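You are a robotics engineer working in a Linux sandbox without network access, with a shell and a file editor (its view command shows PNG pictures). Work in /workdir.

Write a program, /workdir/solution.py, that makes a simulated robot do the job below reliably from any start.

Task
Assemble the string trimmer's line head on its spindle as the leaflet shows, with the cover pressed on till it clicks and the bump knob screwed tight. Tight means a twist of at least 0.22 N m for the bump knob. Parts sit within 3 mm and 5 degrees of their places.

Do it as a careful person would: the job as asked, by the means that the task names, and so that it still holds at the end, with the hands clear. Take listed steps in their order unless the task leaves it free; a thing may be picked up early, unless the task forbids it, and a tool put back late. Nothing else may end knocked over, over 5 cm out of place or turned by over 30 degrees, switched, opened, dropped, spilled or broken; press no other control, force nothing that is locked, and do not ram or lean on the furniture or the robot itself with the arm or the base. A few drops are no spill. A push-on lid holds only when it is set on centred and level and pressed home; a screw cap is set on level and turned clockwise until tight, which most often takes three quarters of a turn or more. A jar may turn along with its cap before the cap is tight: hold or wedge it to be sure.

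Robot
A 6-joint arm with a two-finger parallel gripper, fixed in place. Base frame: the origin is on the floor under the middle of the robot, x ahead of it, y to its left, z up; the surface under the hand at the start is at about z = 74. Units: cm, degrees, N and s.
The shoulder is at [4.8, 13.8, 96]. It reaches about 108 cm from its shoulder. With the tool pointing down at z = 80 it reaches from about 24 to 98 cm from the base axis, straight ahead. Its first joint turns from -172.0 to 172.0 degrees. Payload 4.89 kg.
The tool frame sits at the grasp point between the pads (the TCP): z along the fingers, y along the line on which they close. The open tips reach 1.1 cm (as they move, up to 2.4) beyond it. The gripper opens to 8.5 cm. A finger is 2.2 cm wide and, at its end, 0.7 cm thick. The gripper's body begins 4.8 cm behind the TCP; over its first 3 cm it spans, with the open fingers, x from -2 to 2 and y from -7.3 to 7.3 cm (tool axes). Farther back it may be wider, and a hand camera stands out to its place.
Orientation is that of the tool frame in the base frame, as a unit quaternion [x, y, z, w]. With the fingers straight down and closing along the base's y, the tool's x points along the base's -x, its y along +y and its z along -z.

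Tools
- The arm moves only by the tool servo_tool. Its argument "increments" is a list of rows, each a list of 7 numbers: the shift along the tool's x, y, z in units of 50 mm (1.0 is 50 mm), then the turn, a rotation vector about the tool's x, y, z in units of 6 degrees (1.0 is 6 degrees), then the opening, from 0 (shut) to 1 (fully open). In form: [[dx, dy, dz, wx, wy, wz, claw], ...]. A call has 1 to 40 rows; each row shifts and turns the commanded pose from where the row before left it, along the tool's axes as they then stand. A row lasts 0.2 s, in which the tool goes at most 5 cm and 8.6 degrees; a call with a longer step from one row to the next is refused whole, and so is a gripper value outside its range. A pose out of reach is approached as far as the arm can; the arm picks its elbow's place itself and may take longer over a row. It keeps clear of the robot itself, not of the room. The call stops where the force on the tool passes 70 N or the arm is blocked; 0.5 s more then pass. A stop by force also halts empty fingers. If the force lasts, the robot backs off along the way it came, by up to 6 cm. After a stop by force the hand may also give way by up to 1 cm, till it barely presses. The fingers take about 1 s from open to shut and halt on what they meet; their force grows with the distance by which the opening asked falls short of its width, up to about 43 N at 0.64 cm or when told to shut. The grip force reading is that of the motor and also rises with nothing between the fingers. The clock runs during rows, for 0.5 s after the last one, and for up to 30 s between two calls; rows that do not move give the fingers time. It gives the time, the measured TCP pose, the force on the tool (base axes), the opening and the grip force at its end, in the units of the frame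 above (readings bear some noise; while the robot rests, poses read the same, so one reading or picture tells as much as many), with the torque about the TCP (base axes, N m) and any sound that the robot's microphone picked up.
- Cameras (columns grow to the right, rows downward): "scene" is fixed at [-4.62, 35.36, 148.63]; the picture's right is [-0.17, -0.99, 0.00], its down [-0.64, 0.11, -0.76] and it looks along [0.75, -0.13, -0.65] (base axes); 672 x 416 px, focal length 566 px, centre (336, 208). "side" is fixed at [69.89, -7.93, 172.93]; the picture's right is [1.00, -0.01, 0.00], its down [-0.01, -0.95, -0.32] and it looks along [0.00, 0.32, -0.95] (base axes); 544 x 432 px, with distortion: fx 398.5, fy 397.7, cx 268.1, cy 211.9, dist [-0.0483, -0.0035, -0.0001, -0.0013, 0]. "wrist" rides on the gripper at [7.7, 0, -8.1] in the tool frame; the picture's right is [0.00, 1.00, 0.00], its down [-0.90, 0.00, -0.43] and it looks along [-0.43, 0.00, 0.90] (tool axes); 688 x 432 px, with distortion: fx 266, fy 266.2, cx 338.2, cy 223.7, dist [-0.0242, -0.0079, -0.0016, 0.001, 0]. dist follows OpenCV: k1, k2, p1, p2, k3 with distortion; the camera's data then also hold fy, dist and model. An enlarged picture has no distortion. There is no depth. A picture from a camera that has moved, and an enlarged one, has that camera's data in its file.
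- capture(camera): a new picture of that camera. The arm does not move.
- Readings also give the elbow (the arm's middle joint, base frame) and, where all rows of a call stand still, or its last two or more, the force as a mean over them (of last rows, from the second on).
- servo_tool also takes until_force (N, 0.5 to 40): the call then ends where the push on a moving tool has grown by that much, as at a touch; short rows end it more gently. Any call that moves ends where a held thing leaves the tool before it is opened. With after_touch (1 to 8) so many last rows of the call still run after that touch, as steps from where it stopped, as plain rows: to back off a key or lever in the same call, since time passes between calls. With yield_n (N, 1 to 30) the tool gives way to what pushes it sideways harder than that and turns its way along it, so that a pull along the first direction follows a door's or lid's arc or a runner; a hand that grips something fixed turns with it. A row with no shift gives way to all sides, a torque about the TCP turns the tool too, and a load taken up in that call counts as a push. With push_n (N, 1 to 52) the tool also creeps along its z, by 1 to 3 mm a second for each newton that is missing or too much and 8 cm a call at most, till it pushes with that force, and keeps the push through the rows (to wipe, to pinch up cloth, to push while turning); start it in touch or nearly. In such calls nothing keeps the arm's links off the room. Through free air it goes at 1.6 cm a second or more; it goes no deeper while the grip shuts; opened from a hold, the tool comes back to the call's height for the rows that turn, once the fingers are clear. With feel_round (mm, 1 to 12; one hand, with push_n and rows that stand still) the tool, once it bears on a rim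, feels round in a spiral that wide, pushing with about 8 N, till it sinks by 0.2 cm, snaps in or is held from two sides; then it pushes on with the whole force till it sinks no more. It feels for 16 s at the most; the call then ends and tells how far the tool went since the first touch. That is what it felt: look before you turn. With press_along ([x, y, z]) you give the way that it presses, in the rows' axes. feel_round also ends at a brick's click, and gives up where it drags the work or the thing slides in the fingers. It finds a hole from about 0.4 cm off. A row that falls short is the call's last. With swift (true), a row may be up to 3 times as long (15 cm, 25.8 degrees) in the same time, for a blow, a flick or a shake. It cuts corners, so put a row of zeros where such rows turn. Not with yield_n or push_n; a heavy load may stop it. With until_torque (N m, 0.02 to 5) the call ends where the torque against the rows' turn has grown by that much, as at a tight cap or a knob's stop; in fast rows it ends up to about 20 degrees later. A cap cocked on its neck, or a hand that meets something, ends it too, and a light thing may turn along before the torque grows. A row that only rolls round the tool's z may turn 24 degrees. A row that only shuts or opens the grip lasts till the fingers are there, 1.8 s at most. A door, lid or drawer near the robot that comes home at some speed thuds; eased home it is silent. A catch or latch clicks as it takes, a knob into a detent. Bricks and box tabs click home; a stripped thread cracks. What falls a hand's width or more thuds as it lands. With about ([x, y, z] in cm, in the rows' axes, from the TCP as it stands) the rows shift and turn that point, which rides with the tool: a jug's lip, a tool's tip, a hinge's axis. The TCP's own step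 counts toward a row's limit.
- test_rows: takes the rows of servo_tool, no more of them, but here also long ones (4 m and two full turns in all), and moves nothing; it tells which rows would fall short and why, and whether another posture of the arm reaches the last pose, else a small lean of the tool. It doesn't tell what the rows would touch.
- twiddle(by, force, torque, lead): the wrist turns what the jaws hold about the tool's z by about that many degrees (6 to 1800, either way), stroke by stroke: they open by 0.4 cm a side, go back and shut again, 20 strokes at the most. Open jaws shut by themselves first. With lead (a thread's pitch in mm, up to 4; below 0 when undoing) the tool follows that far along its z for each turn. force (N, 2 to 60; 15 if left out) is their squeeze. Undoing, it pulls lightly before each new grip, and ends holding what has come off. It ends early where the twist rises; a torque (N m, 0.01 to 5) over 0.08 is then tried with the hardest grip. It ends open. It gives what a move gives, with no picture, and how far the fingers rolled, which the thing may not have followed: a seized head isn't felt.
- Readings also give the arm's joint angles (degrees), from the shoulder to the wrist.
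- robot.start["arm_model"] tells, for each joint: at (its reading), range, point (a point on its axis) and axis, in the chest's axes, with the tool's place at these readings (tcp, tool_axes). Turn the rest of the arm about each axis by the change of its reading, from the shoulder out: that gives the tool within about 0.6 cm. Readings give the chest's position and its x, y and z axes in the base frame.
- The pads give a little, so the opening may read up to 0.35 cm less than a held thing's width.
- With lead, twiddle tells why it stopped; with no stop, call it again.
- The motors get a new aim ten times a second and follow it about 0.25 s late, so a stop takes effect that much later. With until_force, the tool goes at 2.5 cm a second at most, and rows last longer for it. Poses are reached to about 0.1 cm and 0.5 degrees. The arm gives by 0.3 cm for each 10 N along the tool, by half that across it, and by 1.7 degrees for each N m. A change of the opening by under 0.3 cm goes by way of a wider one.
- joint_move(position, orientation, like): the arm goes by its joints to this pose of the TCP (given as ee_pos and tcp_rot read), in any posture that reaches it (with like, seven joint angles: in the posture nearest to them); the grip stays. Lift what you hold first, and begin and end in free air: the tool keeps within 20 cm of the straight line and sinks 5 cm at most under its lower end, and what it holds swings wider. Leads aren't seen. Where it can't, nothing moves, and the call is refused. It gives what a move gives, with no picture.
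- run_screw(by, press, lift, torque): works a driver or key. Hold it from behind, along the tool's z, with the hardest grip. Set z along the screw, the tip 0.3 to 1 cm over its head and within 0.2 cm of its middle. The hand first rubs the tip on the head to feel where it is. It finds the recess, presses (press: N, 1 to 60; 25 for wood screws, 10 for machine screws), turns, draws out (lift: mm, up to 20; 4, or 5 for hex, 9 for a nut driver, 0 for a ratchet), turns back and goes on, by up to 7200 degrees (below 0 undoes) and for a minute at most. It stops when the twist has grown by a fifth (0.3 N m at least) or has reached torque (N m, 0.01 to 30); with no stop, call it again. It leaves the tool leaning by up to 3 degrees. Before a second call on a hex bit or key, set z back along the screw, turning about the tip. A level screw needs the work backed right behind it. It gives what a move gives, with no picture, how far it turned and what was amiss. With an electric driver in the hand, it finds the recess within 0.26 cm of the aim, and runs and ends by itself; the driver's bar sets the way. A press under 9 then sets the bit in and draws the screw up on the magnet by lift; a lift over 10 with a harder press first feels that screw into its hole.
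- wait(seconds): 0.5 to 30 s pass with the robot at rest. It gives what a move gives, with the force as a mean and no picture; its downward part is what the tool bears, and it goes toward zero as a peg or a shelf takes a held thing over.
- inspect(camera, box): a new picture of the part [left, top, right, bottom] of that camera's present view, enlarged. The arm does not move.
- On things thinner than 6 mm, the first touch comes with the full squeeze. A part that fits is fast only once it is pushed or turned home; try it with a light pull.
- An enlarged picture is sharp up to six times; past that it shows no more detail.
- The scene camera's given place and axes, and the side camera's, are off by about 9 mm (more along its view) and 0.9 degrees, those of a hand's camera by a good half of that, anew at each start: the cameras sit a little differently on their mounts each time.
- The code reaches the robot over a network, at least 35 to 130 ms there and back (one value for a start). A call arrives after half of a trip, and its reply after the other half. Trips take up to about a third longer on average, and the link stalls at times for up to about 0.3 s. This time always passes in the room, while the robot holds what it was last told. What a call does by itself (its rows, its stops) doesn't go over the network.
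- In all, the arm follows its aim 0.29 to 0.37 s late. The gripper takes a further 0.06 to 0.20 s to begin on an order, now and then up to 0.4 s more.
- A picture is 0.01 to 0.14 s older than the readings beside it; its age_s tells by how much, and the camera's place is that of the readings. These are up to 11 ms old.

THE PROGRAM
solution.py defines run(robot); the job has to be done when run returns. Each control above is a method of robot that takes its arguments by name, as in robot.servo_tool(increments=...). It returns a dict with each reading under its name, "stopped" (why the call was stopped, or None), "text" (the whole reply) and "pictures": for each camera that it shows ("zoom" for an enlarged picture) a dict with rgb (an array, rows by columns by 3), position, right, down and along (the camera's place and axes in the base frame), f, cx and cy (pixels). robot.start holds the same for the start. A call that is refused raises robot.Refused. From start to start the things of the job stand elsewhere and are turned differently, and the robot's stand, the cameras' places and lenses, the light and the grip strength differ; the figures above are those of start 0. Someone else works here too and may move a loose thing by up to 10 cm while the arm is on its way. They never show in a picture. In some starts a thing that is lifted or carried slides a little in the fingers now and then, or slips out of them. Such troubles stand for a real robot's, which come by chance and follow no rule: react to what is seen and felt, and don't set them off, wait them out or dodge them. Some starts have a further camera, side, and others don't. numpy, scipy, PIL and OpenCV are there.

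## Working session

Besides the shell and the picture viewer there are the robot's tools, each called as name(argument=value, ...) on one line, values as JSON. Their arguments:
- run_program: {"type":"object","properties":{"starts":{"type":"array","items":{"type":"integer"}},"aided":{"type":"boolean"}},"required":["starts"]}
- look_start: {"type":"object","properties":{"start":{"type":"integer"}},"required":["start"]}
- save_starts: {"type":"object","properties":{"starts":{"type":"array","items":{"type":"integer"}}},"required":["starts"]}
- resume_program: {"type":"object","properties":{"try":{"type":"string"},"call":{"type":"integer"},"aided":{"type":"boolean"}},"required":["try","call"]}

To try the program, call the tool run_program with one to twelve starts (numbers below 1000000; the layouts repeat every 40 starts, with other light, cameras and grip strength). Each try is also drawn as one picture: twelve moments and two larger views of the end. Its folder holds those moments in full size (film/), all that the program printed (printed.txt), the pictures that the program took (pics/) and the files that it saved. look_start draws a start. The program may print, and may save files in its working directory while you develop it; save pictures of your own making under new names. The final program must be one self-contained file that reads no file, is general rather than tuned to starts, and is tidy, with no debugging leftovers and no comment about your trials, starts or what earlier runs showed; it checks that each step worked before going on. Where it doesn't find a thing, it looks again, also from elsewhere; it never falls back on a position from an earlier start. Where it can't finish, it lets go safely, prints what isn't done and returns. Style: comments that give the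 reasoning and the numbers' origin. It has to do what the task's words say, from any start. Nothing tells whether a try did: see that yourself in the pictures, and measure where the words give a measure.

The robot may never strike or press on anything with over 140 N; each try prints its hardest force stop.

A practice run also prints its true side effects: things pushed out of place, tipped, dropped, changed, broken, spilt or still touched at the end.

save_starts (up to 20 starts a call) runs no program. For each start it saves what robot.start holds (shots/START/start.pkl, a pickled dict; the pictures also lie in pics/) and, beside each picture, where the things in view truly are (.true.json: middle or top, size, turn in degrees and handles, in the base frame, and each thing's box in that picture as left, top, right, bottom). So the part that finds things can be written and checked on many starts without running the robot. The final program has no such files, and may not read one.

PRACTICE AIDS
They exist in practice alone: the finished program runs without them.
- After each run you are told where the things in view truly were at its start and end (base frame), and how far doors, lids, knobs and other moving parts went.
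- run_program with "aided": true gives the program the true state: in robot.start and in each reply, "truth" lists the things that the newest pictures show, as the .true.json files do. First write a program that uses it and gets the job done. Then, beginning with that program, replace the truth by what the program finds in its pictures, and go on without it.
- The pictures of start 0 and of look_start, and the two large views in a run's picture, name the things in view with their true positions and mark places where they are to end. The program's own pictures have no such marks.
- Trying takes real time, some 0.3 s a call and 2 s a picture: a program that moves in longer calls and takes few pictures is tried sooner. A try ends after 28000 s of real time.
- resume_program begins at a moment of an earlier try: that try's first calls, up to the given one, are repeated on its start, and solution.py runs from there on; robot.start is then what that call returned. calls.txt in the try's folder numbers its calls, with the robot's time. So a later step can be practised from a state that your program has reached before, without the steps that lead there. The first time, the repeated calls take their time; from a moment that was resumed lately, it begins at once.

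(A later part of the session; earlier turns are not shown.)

run_program(starts=[0,3], aided=true)

```text
start 0: the program ran to its end; ended at 218 s after 167 calls; force stops 1, the hardest at 91 N; side effects: none; picture: runs/014_start0/film.png
truly, at the start (base frame, cm): line head housing middle [49.9, 53.3, 76.1], turned -137.0 degrees; line eyelet middle [43.3, 29.8, 75.0], turned -74.0 degrees; line eyelet middle [56.4, 48.3, 75.0], turned -54.0 degrees; feed spring middle [58.6, 25.0, 74.7], turned 82.0 degrees; wound line spool middle [80.5, 3.8, 76.0], turned -39.0 degrees; spool cover middle [84.0, 23.7, 75.0], turned -58.0 degrees; bump knob middle [67.5, 11.9, 75.1], turned -142.0 degrees
truly, at the end (base frame, cm): line head housing middle [68.6, 27.5, 81.1], turned 134.0 degrees; line eyelet middle [65.1, 31.1, 81.2], turned -46.0 degrees; line eyelet middle [72.0, 23.9, 81.2], turned -46.0 degrees; feed spring middle [68.6, 27.6, 80.1], turned 82.0 degrees; wound line spool middle [80.5, 3.8, 76.0], turned -39.0 degrees; spool cover middle [84.0, 23.7, 75.0], turned -58.0 degrees; bump knob middle [67.5, 11.9, 75.1], turned -142.0 degrees; leaflet middle [92.3, 47.5, 87.3], turned -46.0 degrees
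81 [-0.04   0.002  0.107] [ 0.     1.815 -0.   ] 0.85
   inhand 0.81 [-0.117  0.01   0.168] [-0.     0.752 -0.   ] 0.83
     #111 t137 servo {'until_force': 5} [65.02, 31.03, 86.14] F [-0.7, -0.5, -0.2] w 0.81 {"joints allow a turn about the tool's z of": [200.0, -150.0], 'stops so far': '1, the hardest at 91 N'}
     #112 t138 servo {'until_force': 5} [65.03, 31.11, 85.63] F [0.2, 0.8, 0.7] w 0.81 {'stopped': "stopped in row 6: the force on the tool changed by as much as was asked; the commanded pose now lies on the row's line, as far along as the tool got", "joints allow a turn about the tool's z of": [200.0, -150.0], 'stops so far': '1, the hardest at
   left 1.91 [0.01  0.056]
     #113 t141 servo {'push_n': 8, 'feel_round': 3} [65.02, 31.06, 84.6] F [1.1, -0.7, 1.0] w 0.81 {'stopped': 'stopped in row 6: it sank and bears again, or is held from two sides; the commanded pose is now the measured one', 'mean force': [-1.02, 0.67, 3.94], "joints allow a turn about the tool's z of": [200.0, -150.0], 'the tool went since the first touc
   placed [-0.  0.  0.] [ 0.  0. -0.] 0.0
   housing [-0.098 -0.025  5.   ] -91.08620494224397 0.7944664031620553
spring
   grasp room 1.41 lean 0
   grasp room 1.42 lean 0
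     #123 t156 servo {'until_force': 5} [58.63, 24.89, 76.62] F [-0.4, 0.6, -0.5] w 5.25 {"joints allow a turn about the tool's z of": [200.0, -140.0], 'stops so far': '1, the hardest at 91 N'}
   held 3.43 [-0.024 -0.019 -0.009] [ 0.212 -0.267  0.186] 0.83
   inhand 3.43 [-0.145  0.01   0.174] [ 0.    -0.943 -0.   ] 0.97
   inhand 3.43 [-0.11   0.012  0.131] [ 0.    -0.094  0.   ] 0.94
     #129 t163 servo {'until_force': 5} [68.52, 27.71, 86.26] F [0.4, 0.1, 0.2] w 3.43 {"joints allow a turn about the tool's z of": [200.0, -140.0], 'stops so far': '1, the hardest at 91 N'}
     #133 t171 servo {'until_force': 5} [68.61, 27.64, 82.03] F [-0.5, 0.0, 1.9] w 3.43 {"joints allow a turn about the tool's z of": [200.0, -140.0], 'stops so far': '1, the hardest at 91 N'}
   left -0.01 [0.034 0.027]
   placed [ 0.111  0.007 -0.471] [-0.201 -0.483  0.   ] 0.91
spool
   grasp room 9.05 lean 0
Setback: the spool is no longer where it was
spool
   survey 12 calls cover(8,-14) spool(-8,-25) knob(-12,-10)
   grasp room 9.05 lean 0
Setback: the spool is no longer where it was
spool
   survey 12 calls cover(8,-14) spool(-8,-25) knob(-12,-10)
   grasp room 9.04 lean 0
Setback: the spool is no longer where it was
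left ['spool', 'cover', 'knob']
cpu 31.2 calls 168 time 217.6

start 3: the program ran to its end; ended at 135 s after 170 calls; force stops 0; side effects: none; picture: runs/014_start3/film.png
truly, at the start (base frame, cm): line head housing middle [21.3, 63.6, 76.1], turned 0.0 degrees; line eyelet middle [39.2, 54.8, 75.0], turned -96.0 degrees; line eyelet middle [1.0, 53.7, 75.0], turned -149.0 degrees; feed spring middle [17.9, 50.6, 74.7], turned -111.0 degrees; wound line spool middle [68.2, 65.6, 76.0], turned 163.0 degrees; spool cover middle [50.5, 66.0, 75.0], turned -125.0 degrees; bump knob middle [46.0, 51.8, 75.1], turned -100.0 degrees
truly, at the end (base frame, cm): line head housing middle [24.1, 68.8, 76.6], turned -26.0 degrees; line eyelet middle [39.2, 54.8, 75.0], turned -96.0 degrees; line eyelet middle [1.0, 53.7, 75.0], turned -149.0 degrees; feed spring middle [17.9, 50.6, 74.7], turned -111.0 degrees; wound line spool middle [68.2, 65.6, 76.0], turned 163.0 degrees; spool cover middle [50.5, 66.0, 75.0], turned -125.0 degrees; bump knob middle [46.0, 51.8, 75.1], turned -100.0 degrees; leaflet middle [38.3, 90.8, 87.3], turned 1.0 degrees; handle thumb screw middle [-11.8, 75.0, 76.3], turned 0.0 degrees; vibration damper middle [-12.5, 65.5, 74.9], turned 0.0 degrees; throttle cable guide middle [-11.4, 57.1, 74.9], turned 5.0 degrees; screw block middle [-15.0, 75.0, 75.3], turned 0.0 degrees; handle thumb screw middle [-18.2, 75.0, 76.3], turned 0.0 degrees; vibration damper middle [-19.5, 65.5, 74.9], turned 0.0 degrees
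CAL True (33.92 63.06 74.01 y90.1 t0.0) ['(18.85 -4.33 0.00 y1.4 t28.0)']
housing
   survey 25 calls housing(1,13) spring(-12,16) eyelet(-9,33) eyelet(-4,-0) cover(3,-16) knob(-11,-12) spool(3,-34)
   grasp room 2.91 lean 0
   grasp room 2.89 lean 0
     #48 t51 servo {'until_force': 5} [21.52, 63.57, 78.04] F [-0.1, -0.1, -0.7] w 4.82 {"joints allow a turn about the tool's z of": [200.0, -150.0]}
   held 2.39 [-0.002 -0.003  0.016] [-0.206 -0.108 -0.456] 0.73
   inhand 2.39 [-0.029 -0.001  0.076] [-0.     0.135 -0.022] 0.92
     #54 t58 servo {} [34.09, 62.94, 90.02] F [-1.1, -1.1, -0.5] w 0.0 {'stopped': 'stopped in row 9: the held thing left the tool; the commanded pose is now the measured one', 'mean force': [-6.31, 0.28, 7.74], "joints allow a turn about the tool's z of": [210.0, -130.0], 'stopped in row 9': 'the held thing left the tool; the co
Setback: a move was cut short (stopped in row 9: the held thing left the tool; the commanded pose is now the measured one)
housing
   survey 37 calls spring(-12,16) eyelet(-9,33) housing(6,10) cover(3,-16) knob(-11,-12) eyelet(-8,-5) spool(3,-34)
   grasp room 1.32 lean 0
Setback: the housing is no longer where it was
housing
   survey 44 calls spring(-12,16) eyelet(-9,33) housing(6,10) cover(3,-16) knob(-11,-12) eyelet(-8,-5) spool(3,-34)
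   grasp room 1.32 lean 0
Setback: the housing is no longer where it was
housing
   survey 29 calls spring(-12,16) eyelet(-9,33) housing(6,10) cover(3,-16) spool(3,-34) knob(-11,-12) eyelet(-4,1)
   grasp room 1.32 lean 0
Setback: the housing is no longer where it was
left ['housing', 'eyelet', 'eyelet', 'spring', 'spool', 'cover', 'knob']
cpu 41.0 calls 171 time 134.7
```

```bash
cd /workdir && sed -e "s/\"joints allow a turn about the tool's z of\": \[[^]]*\]//; s/'stops so far': '[^']*'//" runs/014_start0/printed.txt | cut -c1-230 | head -52
```

```text
CAL True (68.55 27.48 74.02 y44.9 t0.0) ['(21.90 -7.87 0.00 y-0.7 t28.0)']
housing
   survey 16 calls housing(5,31) spring(-9,5) eyelet(-4,-0) eyelet(6,23) cover(8,-14) spool(-8,-25) knob(-12,-10)
   grasp room 6.56 lean 0
   grasp room 6.56 lean 0
     #40 t46 servo {'until_force': 5} [49.9, 53.3, 78.14] F [-0.6, 0.6, 0.1] w 4.83 {}
   held 2.39 [ 0.017 -0.045 -0.035] [ 0.111 -0.051 -0.03 ] 0.82
   inhand 2.39 [-0.027  0.008  0.065] [ 0.    -0.023  0.106] 0.94
   inhand 2.39 [-0.025  0.008  0.067] [-0.     0.024  0.017] 0.91
     #46 t54 servo {'until_force': 5} [68.65, 27.56, 89.44] F [0.1, -0.3, -1.3] w 2.39 {}
     #53 t63 servo {'until_force': 5} [68.57, 27.65, 87.76] F [0.5, 0.1, 0.5] w 2.39 {'stopped': "stopped in row 11: the force on the tool changed by as much as was asked; the commanded pose now lies on the row's line, as far alon
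   left 4.60 [-0.044  0.047]
     #54 t69 servo {'push_n': 8, 'feel_round': 3} [68.52, 27.54, 83.14] F [-0.2, 0.1, 1.0] w 2.39 {'stopped': 'stopped in row 6: it sank and bears again, or is held from two sides; the commanded pose is now the measured one', 'mea
   placed [-0.034 -0.04  -0.091] [0.022 0.094 0.133] 0.91
   housing [-0.085  0.018  5.   ] -89.93008710657605 0.8470588235294118
eyelet
   grasp room -0.94 lean 0
     #60 t79 servo {} [67.14, 27.06, 85.91] F [0.4, 6.4, 2.9] w 2.83 {'stopped': 'stopped in row 15: the force on the tool passed its limit at 91 N (the readings are from after the stop); the commanded pose is now the measured one
Setback: a move was cut short (stopped in row 15: the force on the tool passed its limit at 91 N (the readings are from after the stop); the commanded pose is now the measured one)
eyelet
   grasp room 11.21 lean 0
   grasp room 11.17 lean 0
     #66 t87 servo {'until_force': 5} [56.43, 48.14, 77.5] F [-0.1, 0.3, -0.4] w 2.61 {, }
   held 0.83 [-0.018  0.063  0.008] [ 0.126  0.039 -0.507] 0.88
   inhand 0.83 [-0.03   0.009  0.157] [ 0.     1.778 -0.   ] 0.9
   inhand 0.83 [-0.115  0.011  0.231] [0.    1.152 0.   ] 0.88
     #73 t95 servo {'until_force': 5} [72.15, 24.02, 86.17] F [0.0, -0.4, -0.1] w 0.83 {, }
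     #80 t103 servo {'until_force': 5} [72.08, 24.13, 84.75] F [0.6, -0.3, -0.2] w 0.83 {, }
   left 1.00 [0.03  0.102]
   placed [0. 0. 0.] [0. 0. 0.] 0.0
   housing [-0.045  0.05   5.   ] -89.76871720564456 0.8346456692913385
eyelet
   survey 13 calls spring(-9,5) eyelet(-16,19) cover(8,-14) spool(-8,-25) knob(-12,-10)
   grasp room 11.64 lean 0
   grasp room 11.73 lean 0
     #103 t129 servo {'until_force': 5} [43.34, 29.63, 77.59] F [-0.3, -0.1, -0.6] w 2.66 {, }
   held 0.81 [0.06  0.023 0.035] [0.151 0.288 3.918] 0.86
   inhand 0.81 [-0.04   0.002  0.107] [ 0.     1.815 -0.   ] 0.85
   inhand 0.81 [-0.117  0.01   0.168] [-0.     0.752 -0.   ] 0.83
     #111 t137 servo {'until_force': 5} [65.02, 31.03, 86.14] F [-0.7, -0.5, -0.2] w 0.81 {, }
     #112 t138 servo {'until_force': 5} [65.03, 31.11, 85.63] F [0.2, 0.8, 0.7] w 0.81 {'stopped': "stopped in row 6: the force on the tool changed by as much as was asked; the commanded pose now lies on the row's line, as far alo
   left 1.91 [0.01  0.056]
     #113 t141 servo {'push_n': 8, 'feel_round': 3} [65.02, 31.06, 84.6] F [1.1, -0.7, 1.0] w 0.81 {'stopped': 'stopped in row 6: it sank and bears again, or is held from two sides; the commanded pose is now the measured one', 'me
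   placed [-0.  0.  0.] [ 0.  0. -0.] 0.0
   housing [-0.098 -0.025  5.   ] -91.08620494224397 0.7944664031620553
spring
   grasp room 1.41 lean 0
   grasp room 1.42 lean 0
     #123 t156 servo {'until_force': 5} [58.63, 24.89, 76.62] F [-0.4, 0.6, -0.5] w 5.25 {, }
   held 3.43 [-0.024 -0.019 -0.009] [ 0.212 -0.267  0.186] 0.83
   inhand 3.43 [-0.145  0.01   0.174] [ 0.    -0.943 -0.   ] 0.97
   inhand 3.43 [-0.11   0.012  0.131] [ 0.    -0.094  0.   ] 0.94
```

View /workdir/runs/014_start3/film.png

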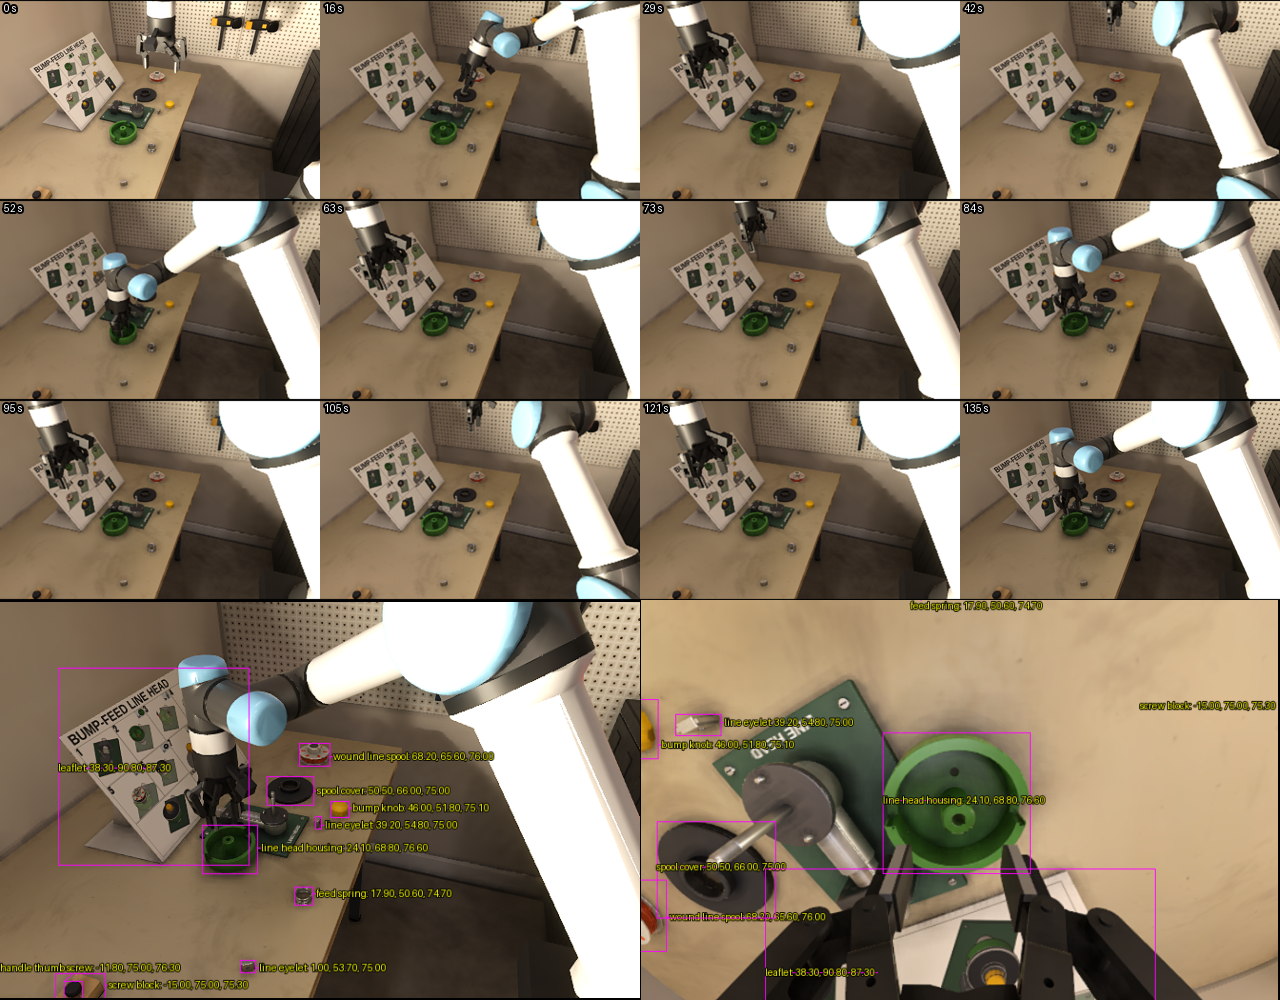

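```bash
cd /workdir && ls && wc -l src/* tools/* && cat build.py && cat src/10_head.py src/20_shapes.py src/25_parts.py
```

```text
build.py
pics
runs
shots
solution.py
src
start0
tmp
tools
  108 src/10_head.py
  153 src/20_shapes.py
   77 src/25_parts.py
  175 src/30_view.py
  102 src/35_find.py
  110 src/40_arm.py
   69 src/45_eyes.py
  129 src/50_bench.py
  169 src/60_job.py
   65 tools/base.py
   61 tools/devwrap.py
   47 tools/lib.py
   30 tools/m_fix.py
   41 tools/m_fix2.py
   32 tools/m_fix3.py
   67 tools/m_parts.py
   19 tools/m_step.py
   18 tools/mont.py
   25 tools/p_survey.py
   12 tools/showlog.py
    7 tools/t1.py
   14 tools/t2.py
    8 tools/t3.py
   11 tools/t_cam.py
   33 tools/t_far.py
   29 tools/t_joint.py
   15 tools/t_leaf.py
   19 tools/t_parts.py
   15 tools/t_plate.py
   24 tools/t_sight.py
   79 tools/vis.py
 1763 total
import glob, sys
src=''.join(open(f).read() for f in sorted(glob.glob('/workdir/src/[0-9]*.py')))
for extra in sys.argv[1:]:
    src+=open(f'/workdir/tools/{extra}.py').read()
open('/workdir/solution.py','w').write(src.rstrip()+'\n')
compile(src,'solution.py','exec'); print(len(src.splitlines()),'lines')
"""Assemble the string trimmer's bump-feed line head on its spindle.

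The leaflet's order is: housing (its two floor holes on the drive pins), two
eyelets (down the grooved slots), spring, spool, cover (pressed till it snaps)
and bump knob (screwed tight).

The fits leave about 0.6 mm of play, while the hand camera sits some 5 mm off
its given place. So the camera is first calibrated on the fixture. After that
each part is located by fitting a wire model to the edges in enlarged pictures:
on the bench, again in the fingers, and once more where it was put.

Units are cm, degrees, N and N m. A pose is a 4 x 4 matrix in the base frame.
The sizes of the parts were measured by such edge fits on close-up pictures.
"""
import functools

import cv2
import numpy as np
from scipy import ndimage
from scipy.optimize import least_squares
from scipy.spatial.transform import Rotation

BENCH_Z = 74.0      # as given; the calibration refines it
FULL_OPEN = 8.5
UP = np.array([0.0, 0.0, 1.0])


class Setback(Exception):
    """A step did not work out. The hand is free and it may be tried again."""


# ---------------------------------------------------------------- geometry

def turn(axis, degrees):
    out = np.eye(4)
    out[:3, :3] = Rotation.from_euler(axis, degrees, degrees=True).as_matrix()
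    return out


def shift(x=0.0, y=0.0, z=0.0):
    out = np.eye(4)
    out[:3, 3] = x, y, z
    return out


def upright(x, y, z, yaw=0.0):
    return shift(x, y, z) @ turn("z", yaw)


def nudge(six):
    """The pose for a shift and a rotation vector (radians)."""
    out = shift(*six[:3])
    out[:3, :3] = Rotation.from_rotvec(six[3:6]).as_matrix()
    return out


def inverse(pose):
    return np.linalg.inv(pose)


def apply(pose, points):
    return np.asarray(points, float) @ pose[:3, :3].T + pose[:3, 3]


def rotvec(pose):
    return Rotation.from_matrix(pose[:3, :3]).as_rotvec()


def yaw_of(pose):
    return np.degrees(np.arctan2(pose[1, 0], pose[0, 0]))


def tilt_of(pose):
    return np.degrees(np.arccos(np.clip(pose[2, 2], -1, 1)))


def apart(a, b):
    """Level distance between the origins of two poses."""
    return np.linalg.norm(a[:2, 3] - b[:2, 3])


def blend(a, b, share):
    out = a @ nudge(np.r_[0, 0, 0, share * rotvec(inverse(a) @ b)])
    out[:3, 3] += share * (b[:3, 3] - a[:3, 3])
    return out


def wrap(degrees):
    return (degrees + 180) % 360 - 180


def unit(vectors):
    return vectors / (np.linalg.norm(vectors, axis=-1, keepdims=True) + 1e-12)


def raised(pose, by):
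    return shift(z=by) @ pose


def swung(pose, limit, step):
    """The pose in a fan of turns about its z."""
    return [pose @ turn("z", angle) for angle in np.arange(-limit, limit + step / 2, step)]


def fingers_down(heading, lean=0.0):
    """Tool orientation whose camera faces `heading`; a lean swings the fingers that way."""
    return turn("z", heading) @ turn("y", 180 - lean)


# ------------------------------------------------------------------ shapes

def arc(radius, z, count, start=0.0, end=360.0, middle=(0.0, 0.0)):
    """Samples of a level circular edge, as rows of point and tangent."""
    a = np.radians(start + (end - start) * (np.arange(count) + 0.5) / count)
    return np.c_[middle[0] + radius * np.cos(a), middle[1] + radius * np.sin(a),
                 np.full(count, z), -np.sin(a), np.cos(a), np.zeros(count)]


def line(a, b, count):
    """Samples of a straight edge, as rows of point and tangent."""
    a, b = np.array(a, float), np.array(b, float)
    along = (np.arange(count)[:, None] + 1) / (count + 1)
    return np.c_[a + along * (b - a), np.tile(unit(b - a), (count, 1))]


class Shape:
    """A rigid thing: solids that hide and collide, and edges that show in pictures.

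    rings are (inner radius, outer radius, low z, high z), boxes (low corner, high
    corner). barrels (radius, low z, high z, samples) and the dome (radius, z, rise)
    are curved faces, whose outline depends on the point of view.
    """

    def __init__(self, rings=(), boxes=(), edges=(), barrels=(), dome=None):
        self.rings, self.boxes = list(rings), np.array(boxes, float).reshape(-1, 2, 3)
        self.edges, self.barrels, self.dome = list(edges), barrels, dome

    def outline(self, eye):
        """The edge samples that can be seen from `eye` (in the shape's frame)."""
        found = list(self.edges)
        bearing, distance = np.arctan2(eye[1], eye[0]), np.hypot(eye[0], eye[1])
        for radius, low, high, count in self.barrels:
            if distance > 1.3 * radius:
                for a in bearing + np.arccos(radius / distance) * np.array([1, -1]):
                    x, y = radius * np.cos(a), radius * np.sin(a)
                    found.append(line((x, y, low), (x, y, high), count))
        if self.dome:
            # A squashed sphere: take the outline on the unit sphere and squash it back.
            radius, z, rise = self.dome
            size = np.array([radius, radius, rise])
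            seen_from = (eye - z * UP) / size
            near = 1 / np.linalg.norm(seen_from)
            facing = Rotation.align_vectors([seen_from * near], [UP])[0]
            rim = arc(np.sqrt(1 - near ** 2), near, 48)
            rim = np.c_[facing.apply(rim[:, :3]) * size + z * UP, facing.apply(rim[:, 3:]) * size]
            found.append(rim[rim[:, 2] > z + 0.25 * rise])
        found = np.vstack(found)
        return found[~self.hides(found[:, :3], eye)]

    def hides(self, points, eye, grown=-0.02):
        """Whether the solids cut the sight lines; shrunk a hair, so as to spare own edges."""
        ray = eye - points + 1e-9
        hidden = np.zeros(len(points), bool)
        for low, high in self.boxes:
            a, b = (low - grown - points) / ray, (high + grown - points) / ray
            enter, leave = np.minimum(a, b).max(1), np.maximum(a, b).min(1)
            hidden |= np.maximum(enter, 0) < np.minimum(leave, 1)
        closest = -(points[:, :2] * ray[:, :2]).sum(1) / (ray[:, :2] ** 2).sum(1)
        for inner, outer, low, high in self.rings:
            a, b = ((z - points[:, 2]) / ray[:, 2] for z in (low - grown, high + grown))
            enter, leave = np.maximum(np.minimum(a, b), 0), np.minimum(np.maximum(a, b), 1)
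            first, last, least = (np.linalg.norm((points + t[:, None] * ray)[:, :2], axis=1)
                                  for t in (enter, leave, np.clip(closest, enter, leave)))
            hidden |= ((enter < leave) & (least < outer + grown)
                       & (np.maximum(first, last) > inner - grown))
        return hidden

    def distance(self, points):
        """How far each point is from the solids (below 0 inside)."""
        radial = np.c_[np.linalg.norm(points[:, :2], axis=1), points[:, 2]]
        beyond = [np.maximum(low - points, points - high) for low, high in self.boxes]
        beyond += [np.maximum((inner or -outer, low) - radial, radial - (outer, high))
                   for inner, outer, low, high in self.rings]
        return np.min([np.linalg.norm(np.maximum(d, 0), axis=1) + np.minimum(d.max(1), 0)
                       for d in beyond], axis=0)


SIDES = (1, -1)
CORNERS = [(s, t) for s in SIDES for t in SIDES]

# The fixture's frame lies on the bench under the spindle. x runs along the plate
# towards the clamp and the leaflet; the two drive pins lie on that axis.
DISC_Z, SPINDLE_Z = 5.0, 10.85
PLATE_FRONT, PLATE_BACK, PLATE_SIDE, PLATE_Z = -5.5, 15.0, 7.0, 0.6


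class Fixture(Shape):
    def __init__(self):
        super().__init__(
            rings=[(0, 2.5, 0, 4.5), (0, 3.0, 4.5, 4.95), (0, 0.4, 4.95, SPINDLE_Z - 0.25)],
            boxes=[((PLATE_FRONT, -PLATE_SIDE, 0), (PLATE_BACK, PLATE_SIDE, PLATE_Z)),
                   ((2, -1.7, 0), (9, 1.7, 4.0)), ((8.8, -3.3, 0), (12.3, 3.3, 4.4)),
                   ((12, -1.3, 0), (14.8, 1.3, 3.7))],
            edges=[arc(0.3, SPINDLE_Z, 12)], barrels=[(0.4, DISC_Z + 0.3, 9.3, 12)])

    def outline(self, eye):
        """Of a thin side's two edges only the one against the background is sharp."""
        found = []
        for x, facing in ((PLATE_FRONT, eye[0] < PLATE_FRONT), (PLATE_BACK, eye[0] > PLATE_BACK)):
            z = 0 if facing else PLATE_Z
            found.append(line((x, -PLATE_SIDE, z), (x, PLATE_SIDE, z), 20))
        for side in SIDES:
            y, z = side * PLATE_SIDE, 0 if side * eye[1] > PLATE_SIDE else PLATE_Z
            found.append(line((PLATE_FRONT, y, z), (PLATE_BACK, y, z), 28))
        screws = [(0.35, 0.9, 6, (x, side * 5.8)) for x in (-4.3, 13.8) for side in SIDES]
        for radius, z, count, middle in screws + [(3.0, 4.95, 50, (0, 0))]:
            to_eye = eye[:2] - middle
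            bearing = np.degrees(np.arctan2(to_eye[1], to_eye[0]))
            near = np.degrees(np.arccos(min(1, radius / np.linalg.norm(to_eye))))
            found.append(arc(radius, z, count, bearing + near, bearing + 360 - near, middle))
        found = np.vstack(found)
        return np.vstack([found[~self.hides(found[:, :3], eye)], super().outline(eye)])


FIXTURE = Fixture()

# The leaflet is an A3 card leaning back on a foot; its frame leans with it.
LEAFLET_LEAN = 28
LEAFLET = Shape(boxes=[((0, -21, 0), (16.5, 21, 30))],
                edges=[line((0, -21, 0), (0, 21, 0), 40)]
                + [line((0, s * 21, 0), (0, s * 21, 30), 30) for s in SIDES])


def tip_reach(opening):
    """How far the tips reach beyond the TCP: they swing on 5.75 cm links (1.1 to 2.4 cm)."""
    return np.sqrt(5.75 ** 2 - (opening / 2 - 0.55) ** 2) - 3.32


def hand_shape(opening):
    """Boxes round the pads, finger backs, knuckles, links and body (tool frame)."""
    y, tip = opening / 2, tip_reach(opening)
    half = [((-1.1, y, tip - 3.8), (1.1, y + 0.75, tip)),
            ((-0.8, y + 0.7, tip - 4.5), (0.8, y + 1.45, tip - 0.8)),
            ((-1.95, y + 0.1, tip - 5.8), (1.95, y + 1.5, tip - 3.8)),
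            ((-1.4, y + 1.5, tip - 5.8), (1.4, y + 3.2, tip - 4.4)),
            ((-1.95, min(y + 0.1, 1.9), -4.8), (1.95, min(y + 4.0, 7.4), tip - 5.8))]
    mirrored = [((a[0], -b[1], a[2]), (b[0], -a[1], b[2])) for a, b in half]
    return Shape(boxes=half + mirrored + [((-2, -7.3, -9.5), (2, 7.3, -4.8)),
                                          ((-4, -4, -20), (4, 4, -7.8))])


def hand_points(opening):
    """Points on the faces of the hand and its camera, closer together on the small boxes."""
    points = []
    for low, high in [*hand_shape(opening).boxes, np.array([(4, -2.4, -13), (10.8, 2.4, -7.1)])]:
        spacing = 0.7 if high[2] > -4.5 else 1.3
        axes = [np.linspace(a, b, int((b - a) / spacing) + 2) for a, b in zip(low, high)]
        grid = np.stack(np.meshgrid(*axes), -1).reshape(-1, 3)
        points.append(grid[((grid == low) | (grid == high)).any(1)])
    return np.vstack(points)


class Part(Shape):
    """A loose part, with its origin in the middle of its foot.

    The fingers close on `width` with their tips `tips` above the foot, having come down
    open by `opening`. A keyed part is held across its x axis, a round one anyhow.
    Its foot first meets the head at `entry` above the bench and ends at `seat`.
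    """

    def __init__(self, name, radius, height, width, tips, opening, entry, seat,
                 keyed=False, **shape):
        super().__init__(**shape)
        self.name, self.radius, self.height, self.keyed = name, radius, height, keyed
        self.width, self.tips, self.opening = width, tips, opening
        self.entry, self.seat = entry, seat
        self.middle = np.array([0, 0, height / 2])
        self.hull = np.vstack([arc(radius, z, 16) for z in (0, height)])[:, :3]

    def turnings(self, pose):
        """The pose in all its turns about z that look different."""
        return swung(pose, 87 * self.keyed, 6)


SLOT_RADIUS, RIM_Z = 5.0, 3.2       # the slots lie on the housing's x axis, the pin holes on y

HOUSING = Part(
    "housing", radius=5.4, height=4.2, width=2.4, tips=1.7, opening=4.8,
    entry=SPINDLE_Z, seat=DISC_Z, keyed=True,
    rings=[(4.6, 5.4, 0, RIM_Z), (0.46, 4.7, 0, 0.4), (0.46, 1.2, 0, 4.05), (0.46, 1.04, 0, 4.2)],
    edges=[arc(r, RIM_Z, 32, a, a + 152) for r in (4.6, 5.4) for a in (14, 194)]
    + [arc(r, 1.2, 6, a, a + 16) for r in (4.6, 5.4) for a in (-8, 172)]
    + [line((s * 4.52, t * 0.86, RIM_Z), (s * 4.8, t * 0.86, RIM_Z), 4) for s, t in CORNERS]
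    + [line((s * x, t * 0.86, 1.2), (s * x, t * 0.86, RIM_Z), 6)
       for s, t in CORNERS for x in (4.52, 5.33)]
    + [arc(0.37, 0.4, 20, middle=(0, s * 2.4)) for s in SIDES]
    + [arc(1.04, 4.2, 20), arc(1.2, 4.05, 20), arc(0.46, 4.1, 16)],
    barrels=[(1.2, 1.0, 3.8, 6), (5.4, 0.5, RIM_Z, 4)])

EYELET = Part(
    "eyelet", radius=1.15, height=2.0, width=0.8, tips=1.1, opening=2.6,
    entry=8.2, seat=6.2, keyed=True,
    boxes=[((-0.4, -0.8, 0), (0.4, 0.8, 2)), ((-0.16, -1.1, 0), (0.16, 1.1, 2))],
    edges=[edge for z in (0.015, 1.985) for s in SIDES for edge in (
        line((s * 0.39, -0.8, z), (s * 0.39, 0.8, z), 14),
        line((-0.16, s * 1.1, z), (0.16, s * 1.1, z), 5))]
    + [edge for s, t in CORNERS for edge in (
        line((s * 0.16, t * 1.1, 0), (s * 0.16, t * 1.1, 2), 8),
        line((s * 0.39, t * 0.79, 0), (s * 0.39, t * 0.79, 2), 8))]
    + [edge for z in (0, 2) for s, t in CORNERS for edge in (
        line((s * 0.16, t * 0.8, z), (s * 0.16, t * 1.1, z), 4),
        line((s * 0.16, t * 0.8, z), (s * 0.4, t * 0.8, z), 3))])

SPRING = Part(
    "spring", radius=1.75, height=1.4, width=3.45, tips=0.3, opening=5.2, entry=9.2, seat=5.4,
    rings=[(1.43, 1.73, 0, 1.33)],
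    edges=[arc(r, z, 40) for r in (1.43, 1.73) for z in (0.07, 1.33)],
    barrels=[(1.73, 0.1, 1.3, 4)])

SPOOL = Part(
    "spool", radius=4.2, height=4.0, width=3.8, tips=2.5, opening=6.0, entry=9.2, seat=5.8,
    rings=[(1.3, 4.2, 0, 0.2), (1.3, 3.7, 0, 2.1), (1.3, 4.2, 2.0, 2.2), (1.3, 1.9, 0, 3.8),
           (1.3, 1.7, 0, 4.0)],
    edges=[arc(4.2, 2.18, 64), arc(4.2, 0.02, 40), arc(1.9, 3.8, 32), arc(1.7, 4.0, 32),
           arc(1.27, 4.0, 32)],
    barrels=[(1.9, 2.2, 3.8, 5)])

COVER = Part(
    "cover", radius=5.85, height=2.0, width=5.05, tips=1.15, opening=7.2, entry=9.2, seat=7.6,
    rings=[(2.05, 5.85, 0, 0.85), (2.05, 2.5, 0, 2.0)],
    edges=[arc(5.85, 0.85, 80), arc(5.85, 0.0, 64), arc(2.5, 2.0, 40), arc(2.05, 2.0, 40)])

KNOB = Part(
    "knob", radius=2.1, height=2.3, width=4.1, tips=0.3, opening=6.2, entry=SPINDLE_Z, seat=9.8,
    rings=[(0, 2.04, 0, 1.45), (0, 1.6, 0, 1.9)],
    edges=[arc(2.04, 0.0, 60), arc(2.04, 1.45, 60)],
    barrels=[(2.04, 0, 1.45, 5)], dome=(2.0, 1.45, 0.85))
```

```bash
cd /workdir && cat src/30_view.py src/35_find.py
```

```text
# ---------------------------------------------------------------- pictures

class View:
    """One picture with its camera.

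    `mount` corrects the given camera: a shift, a rotation vector and a relative error of
    the focal length. `screens` are (shape, pose) pairs known to stand in the line of sight.
    """

    def __init__(self, picture, mount=np.zeros(7), screens=()):
        self.rgb = picture["rgb"]
        self.size = np.array(self.rgb.shape[1::-1])
        self.given = shift(*picture["position"])
        axes = np.array([picture["right"], picture["down"], picture["along"]]).T
        self.given[:3, :3] = Rotation.from_matrix(axes).as_matrix()
        self.given_focal = np.array([picture["f"], picture.get("fy", picture["f"])])
        self.centre = np.array([picture["cx"], picture["cy"]]) - 0.5
        self.bulge = picture.get("dist", [0.0])[0]
        self.screens = list(screens)
        self.smooth = cv2.GaussianBlur(self.rgb.astype(np.float32), (0, 0), 0.8)
        self.edge_maps = functools.lru_cache(1)(self.edge_maps)
        self.remount(mount)

    def remount(self, mount):
        self.pose = self.given @ nudge(mount)
        self.focal = self.given_focal * (1 + mount[6])
        self.eye = self.pose[:3, 3]

    def project(self, points):
        local = (np.asarray(points) - self.eye) @ self.pose[:3, :3]
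        flat = local[..., :2] / np.maximum(local[..., 2:], 0.1)
        if self.bulge:      # only whole pictures have it, and they serve rough searches only
            flat = flat * (1 + self.bulge * np.minimum((flat ** 2).sum(-1, keepdims=True), 2.5))
        return flat * self.focal + self.centre

    def on_level(self, pixel, z):
        """Where the sight line through a pixel of an enlarged picture meets a height."""
        ray = self.pose[:3, :3] @ np.r_[(pixel - self.centre) / self.focal, 1]
        return self.eye + ray * (z - self.eye[2]) / ray[2]

    def pixels_per_cm(self, point):
        return self.focal[0] / ((point - self.eye) @ self.pose[:3, 2])

    def shows(self, points, grown=0.03):
        """Which points fall inside the picture and behind no screen."""
        pixels = self.project(points)
        shown = ((pixels > 3) & (pixels < self.size - 4)).all(1)
        for shape, pose in self.screens:
            back = inverse(pose)
            shown &= ~shape.hides(apply(back, points), apply(back, self.eye), grown)
        return shown

    def sample(self, image, pixels):
        return cv2.remap(image, pixels.astype(np.float32), None, cv2.INTER_LINEAR,
                         borderMode=cv2.BORDER_REPLICATE)

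    def outline(self, shape, pose):
        """Visible edge points (shape's frame), their pixels and their normals in the picture."""
        edges = shape.outline(apply(inverse(pose), self.eye))
        edges = edges[self.shows(apply(pose, edges[:, :3]))]
        pixels = self.project(apply(pose, edges[:, :3]))
        along = unit(self.project(apply(pose, edges[:, :3] + 0.01 * edges[:, 3:])) - pixels)
        return edges[:, :3], pixels, along[:, ::-1] * (-1, 1)

    def trace(self, shape, pose, reach):
        """Seek each model edge within `reach` pixels across it.

        Gives the model points, the normals, the pixels found and the colour step there.
        """
        points, pixels, normals = self.outline(shape, pose)
        if not len(points):
            return points, normals, pixels, np.zeros(0)
        steps = np.arange(-np.ceil(reach) - 1, np.ceil(reach) + 1.1, 0.5)
        across = pixels[:, None] + steps[:, None] * normals[:, None]
        along = (normals[:, ::-1] * (1, -1))[:, None]
        colour = np.mean([self.sample(self.smooth, across + k * along) for k in range(-2, 3)], 0)
        slope = np.linalg.norm(colour[:, 2:] - colour[:, :-2], axis=2)
        before, here, after = slope[:, :-2], slope[:, 1:-1], slope[:, 2:]
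        steps = steps[2:-2]
        # The root keeps a faint edge in the right place ahead of a strong one beside it.
        merit = np.sqrt(here) * (here >= before) * (here > after) * np.exp(-(steps / reach) ** 2)
        best = np.arange(len(points)), merit.argmax(1)
        a, b, c = before[best], here[best], after[best]
        offset = steps[best[1]] + 0.5 * np.clip(0.5 * (a - c) / (a - 2 * b + c - 1e-6), -1, 1)
        return points, normals, pixels + offset[:, None] * normals, b * (merit[best] > 0)

    def edge_maps(self, scale, border):
        """For 12 directions of the normal: how surely such an edge lies within a pixel (0..1)."""
        small = cv2.resize(self.smooth, None, fx=scale, fy=scale, interpolation=cv2.INTER_AREA)
        gx, gy = (cv2.Scharr(small, cv2.CV_32F, *order) / 32 for order in ((1, 0), (0, 1)))
        xx, yy, xy = (gx * gx).sum(2), (gy * gy).sum(2), (gx * gy).sum(2)
        strength, angle = np.sqrt(xx + yy), 0.5 * np.arctan2(2 * xy, xx - yy)
        # A soft shadow is as steep as its surroundings; a true edge stands out from them.
        around = cv2.GaussianBlur(strength, (0, 0), 2.5)
        sure = np.clip(strength / (0.8 * around + 1.5 + np.median(strength)) - 0.6, 0, 1)
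        cross = cv2.getStructuringElement(cv2.MORPH_CROSS, (3, 3))
        return [np.pad(cv2.dilate(sure * np.cos(angle - k * np.pi / 12) ** 16, cross), border)
                for k in range(12)]


def match(view, shape, guesses, radius, grain):
    """Slide each guessed pose up to `radius` over the picture, in steps of about `grain` cm.

    Gives the best pose, kept at its height, and the share of its outline that lies on edges.
    """
    per_cm = view.pixels_per_cm(guesses[0][:3, 3])
    scale = min(1.0, 1 / (grain * per_cm))
    span = int(np.ceil(radius * per_cm * scale))
    maps = view.edge_maps(scale, span + 1)
    best, best_score = guesses[0], 0.0
    for guess in guesses:
        points, pixels, normals = view.outline(shape, guess)
        if len(points) < 20:
            continue
        corners = np.rint((pixels + 0.5) * scale + 0.5).astype(int)
        kinds = np.rint(np.arctan2(normals[:, 1], normals[:, 0]) * 12 / np.pi).astype(int) % 12
        score = sum(maps[k][v:v + 2 * span + 1, u:u + 2 * span + 1]
                    for (u, v), k in zip(corners, kinds)) / len(points)
        score = cv2.GaussianBlur(score, (3, 3), 0.5)
        if score.max() > best_score:
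            row, column = np.unravel_index(score.argmax(), score.shape)
            middle = apply(guess, points.mean(0))
            pixel = view.project(middle) + (np.array([column, row]) - span) / scale
            best = shift(*view.on_level(pixel, middle[2]) - middle) @ guess
            best_score = score.max()
    return best, best_score


FAINTEST_EDGE = 2.5     # colour levels a pixel; the grain of the smoothed pictures stays below


def misses(view, pose, traced):
    """Pixels by which the model edges, at this pose, miss the traced ones."""
    points, normals, pixels, strength = traced
    off = ((view.project(apply(pose, points)) - pixels) * normals).sum(1)
    return off[strength > FAINTEST_EDGE]


def robust(off):
    """Residuals whose squares give Cauchy's loss, so that stray edges hardly pull."""
    return np.sign(off) * np.sqrt(np.log1p(off ** 2))


def refine(views, shape, pose, leeway, reaches=(0.25, 0.12, 0.06), axes=None):
    """Fit the pose to the edges, which are sought within shrinking reaches (cm).

    `leeway` gives, for the three shifts (cm) and turns (degrees) along `axes` (a pose;
    the base's axes at the shape by default), how far it may plausibly be off; 0 fixes it.
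    Gives the pose and the share of the outline that was found.
    """
    axes = shift(*pose[:3, 3]) if axes is None else axes
    leeway = np.r_[leeway[:3], np.radians(leeway[3:])]
    free = np.eye(6)[leeway > 0] * leeway
    local = inverse(axes) @ pose
    change = np.zeros(len(free))

    def moved(by):
        return axes @ nudge(by @ free) @ local

    for reach in reaches:
        spans = [max(2.0, reach * view.pixels_per_cm(pose[:3, 3])) for view in views]
        traced = [view.trace(shape, moved(change), span) for view, span in zip(views, spans)]

        def residuals(by):
            at = moved(by)
            off = np.concatenate([3 * misses(view, at, edges) / span
                                  for view, edges, span in zip(views, traced, spans)])
            return np.r_[robust(off), by]

        change = least_squares(residuals, change, method="lm", max_nfev=200).x
    hits = sum((abs(misses(view, moved(change), edges)) < 0.6 * span).sum()
               for view, edges, span in zip(views, traced, spans))
    return moved(change), hits / max(20, sum(len(edges[0]) for edges in traced))


def peaks(image, spacing, least):
    """Indices of the local maxima above `least`, highest first."""
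    found = np.argwhere((image == ndimage.maximum_filter(image, spacing)) & (image > least))
    return found[np.argsort(-image[tuple(found.T)])]


def plate_guesses(view):
    """Poses at which a whole picture, laid flat on the bench, shows a plate-sized green patch."""
    cell, corner = 0.5, np.array([-60.0, -115.0])       # the map spans the arm's reach
    grid = np.stack(np.mgrid[0:360, 0:460], -1) * cell + corner
    points = np.dstack([grid, np.full(grid.shape[:2], BENCH_Z + PLATE_Z)])
    pixels = view.project(points)
    red, green, blue = view.sample(view.smooth, pixels).transpose(2, 0, 1) + 4
    # Bench and walls are reddish, the robot's caps bluish, and the housing's green lacks blue.
    patch = (green > 1.12 * red) & (green > 1.03 * blue) & (blue > 0.5 * green)
    patch = (patch & ((pixels > 0) & (pixels < view.size - 1)).all(2)).astype(np.float32)
    offsets = np.stack(np.mgrid[-34:35, -34:35], -1) * cell
    half = np.array([(PLATE_BACK - PLATE_FRONT) / 2, PLATE_SIDE])
    yaws = np.arange(0, 180, 6)
    scores = []
    for yaw in yaws:
        outside = (abs(offsets @ turn("z", yaw)[:2, :2]) - half).max(2)
        border, surround = (outside < 0) & (outside > -3), (outside > 0.5) & (outside < 3.5)
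        scores.append(cv2.filter2D(patch, -1, border / border.sum() - surround / surround.sum()))
    for i, j in peaks(np.max(scores, 0), 31, 0.2):
        middle = upright(*grid[i, j], BENCH_Z, yaws[np.argmax([s[i, j] for s in scores])])
        if middle[:2, 0] @ grid[i, j] < 0:      # the spindle's end faces the robot
            middle = middle @ turn("z", 180)
        yield middle @ shift(-(PLATE_BACK + PLATE_FRONT) / 2)


def find_leaflet(views, fixture):
    """The pose of the leaflet behind the fixture, or None."""
    guesses = [fixture @ upright(x, y, 0, yaw) @ turn("y", LEAFLET_LEAN)
               for x in range(17, 33, 5) for y in range(-15, 16, 5) for yaw in range(-21, 22, 3)]
    for view in views:
        pose, _ = match(view, LEAFLET, guesses, 3.0, 0.4)
        pose, found = refine(views, LEAFLET, pose, (2, 2, 0, 0, 0, 5), (1.5, 0.8, 0.5))
        if found > 0.7:
            return pose
    return None


def bench_colour(view, fixture):
    points = apply(fixture, np.mgrid[-15:15, -40:40, 0:1].reshape(3, -1).T)
    return np.median(view.sample(view.smooth, view.project(points[view.shows(points)])[None])[0], 0)


def tints(view):
    """Red, green and blue relative to the bench's, which cancels the camera's colour cast."""
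    return ((view.smooth + 4) / (view.bench_colour + 4)).transpose(2, 0, 1)


def painted(view):
    """Patches too dark or too colourful for steel, which ranges from the bench's hue to white."""
    red, green, blue = tints(view)
    odd = (green < 0.35) | (abs(np.log(green / red) - 0.03) > 0.3) | (blue < 0.6 * red)
    return ndimage.binary_opening(odd)


def marks(view, part):
    """Pixels that look like the part. Steel mirrors the bench, so only sharp edges tell it."""
    red, green, blue = tints(view)
    if part is HOUSING:
        return (green > 1.2 * red) & (green > 0.8 * blue)
    if part is SPOOL:
        return (red > 1.5 * green) | ((blue > 1.15 * red) & (blue > 1.1) & (red > 0.7))
    if part is COVER:
        return (green < 0.55) & (blue > 1.15 * green)
    if part is KNOB:
        return (blue < 0.55 * green) & (red > green)
    grey = view.smooth.mean(2)
    sharp = abs(grey - cv2.GaussianBlur(grey, (0, 0), 2.0))
    sharp = (sharp > 1.5 + 4 * np.median(sharp)) & ~ndimage.binary_dilation(painted(view), None, 5)
    return ndimage.binary_closing(sharp, iterations=5)


def sightings(view, part, fixture):
    """Places on the bench with a patch of the part's look and size, likeliest first."""
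    cell = 0.25
    grid = np.stack(np.mgrid[-22:36:cell, -52:52:cell, 0:1], -1)[:, :, 0]    # this job's bench
    points = apply(fixture, grid + part.middle)
    shown = view.shows(points.reshape(-1, 3), grown=0.4).reshape(grid.shape[:2])
    flat = view.sample(marks(view, part).astype(np.float32), view.project(points)) * shown
    radii = np.hypot(*np.mgrid[-36:37, -36:37]) * cell
    inside, around = radii < part.radius, abs(radii - part.radius - 1.2) < 0.5
    merit = cv2.filter2D(flat, -1, inside / inside.sum() - around / around.sum())
    merit = cv2.GaussianBlur(merit, (0, 0), 1.5)
    guesses = [fixture @ shift(*grid[i, j])
               for i, j in peaks(merit, int(3 * part.radius / cell), 0.2)]
    return [guess for guess in guesses if apart(guess, view.pose) < 34]     # not too slanting


def right_colour(view, part, pose):
    """Tells the part from things of a like outline, such as a brass piece from an eyelet."""
    inside = np.zeros(view.rgb.shape[:2], np.uint8)
    cv2.fillConvexPoly(inside, cv2.convexHull(view.outline(part, pose)[1].astype(np.int32)), 1)
    if part in (EYELET, SPRING):
        return painted(view)[inside > 0].mean() < 0.35
    return marks(view, part)[inside > 0].mean() > 0.25
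```

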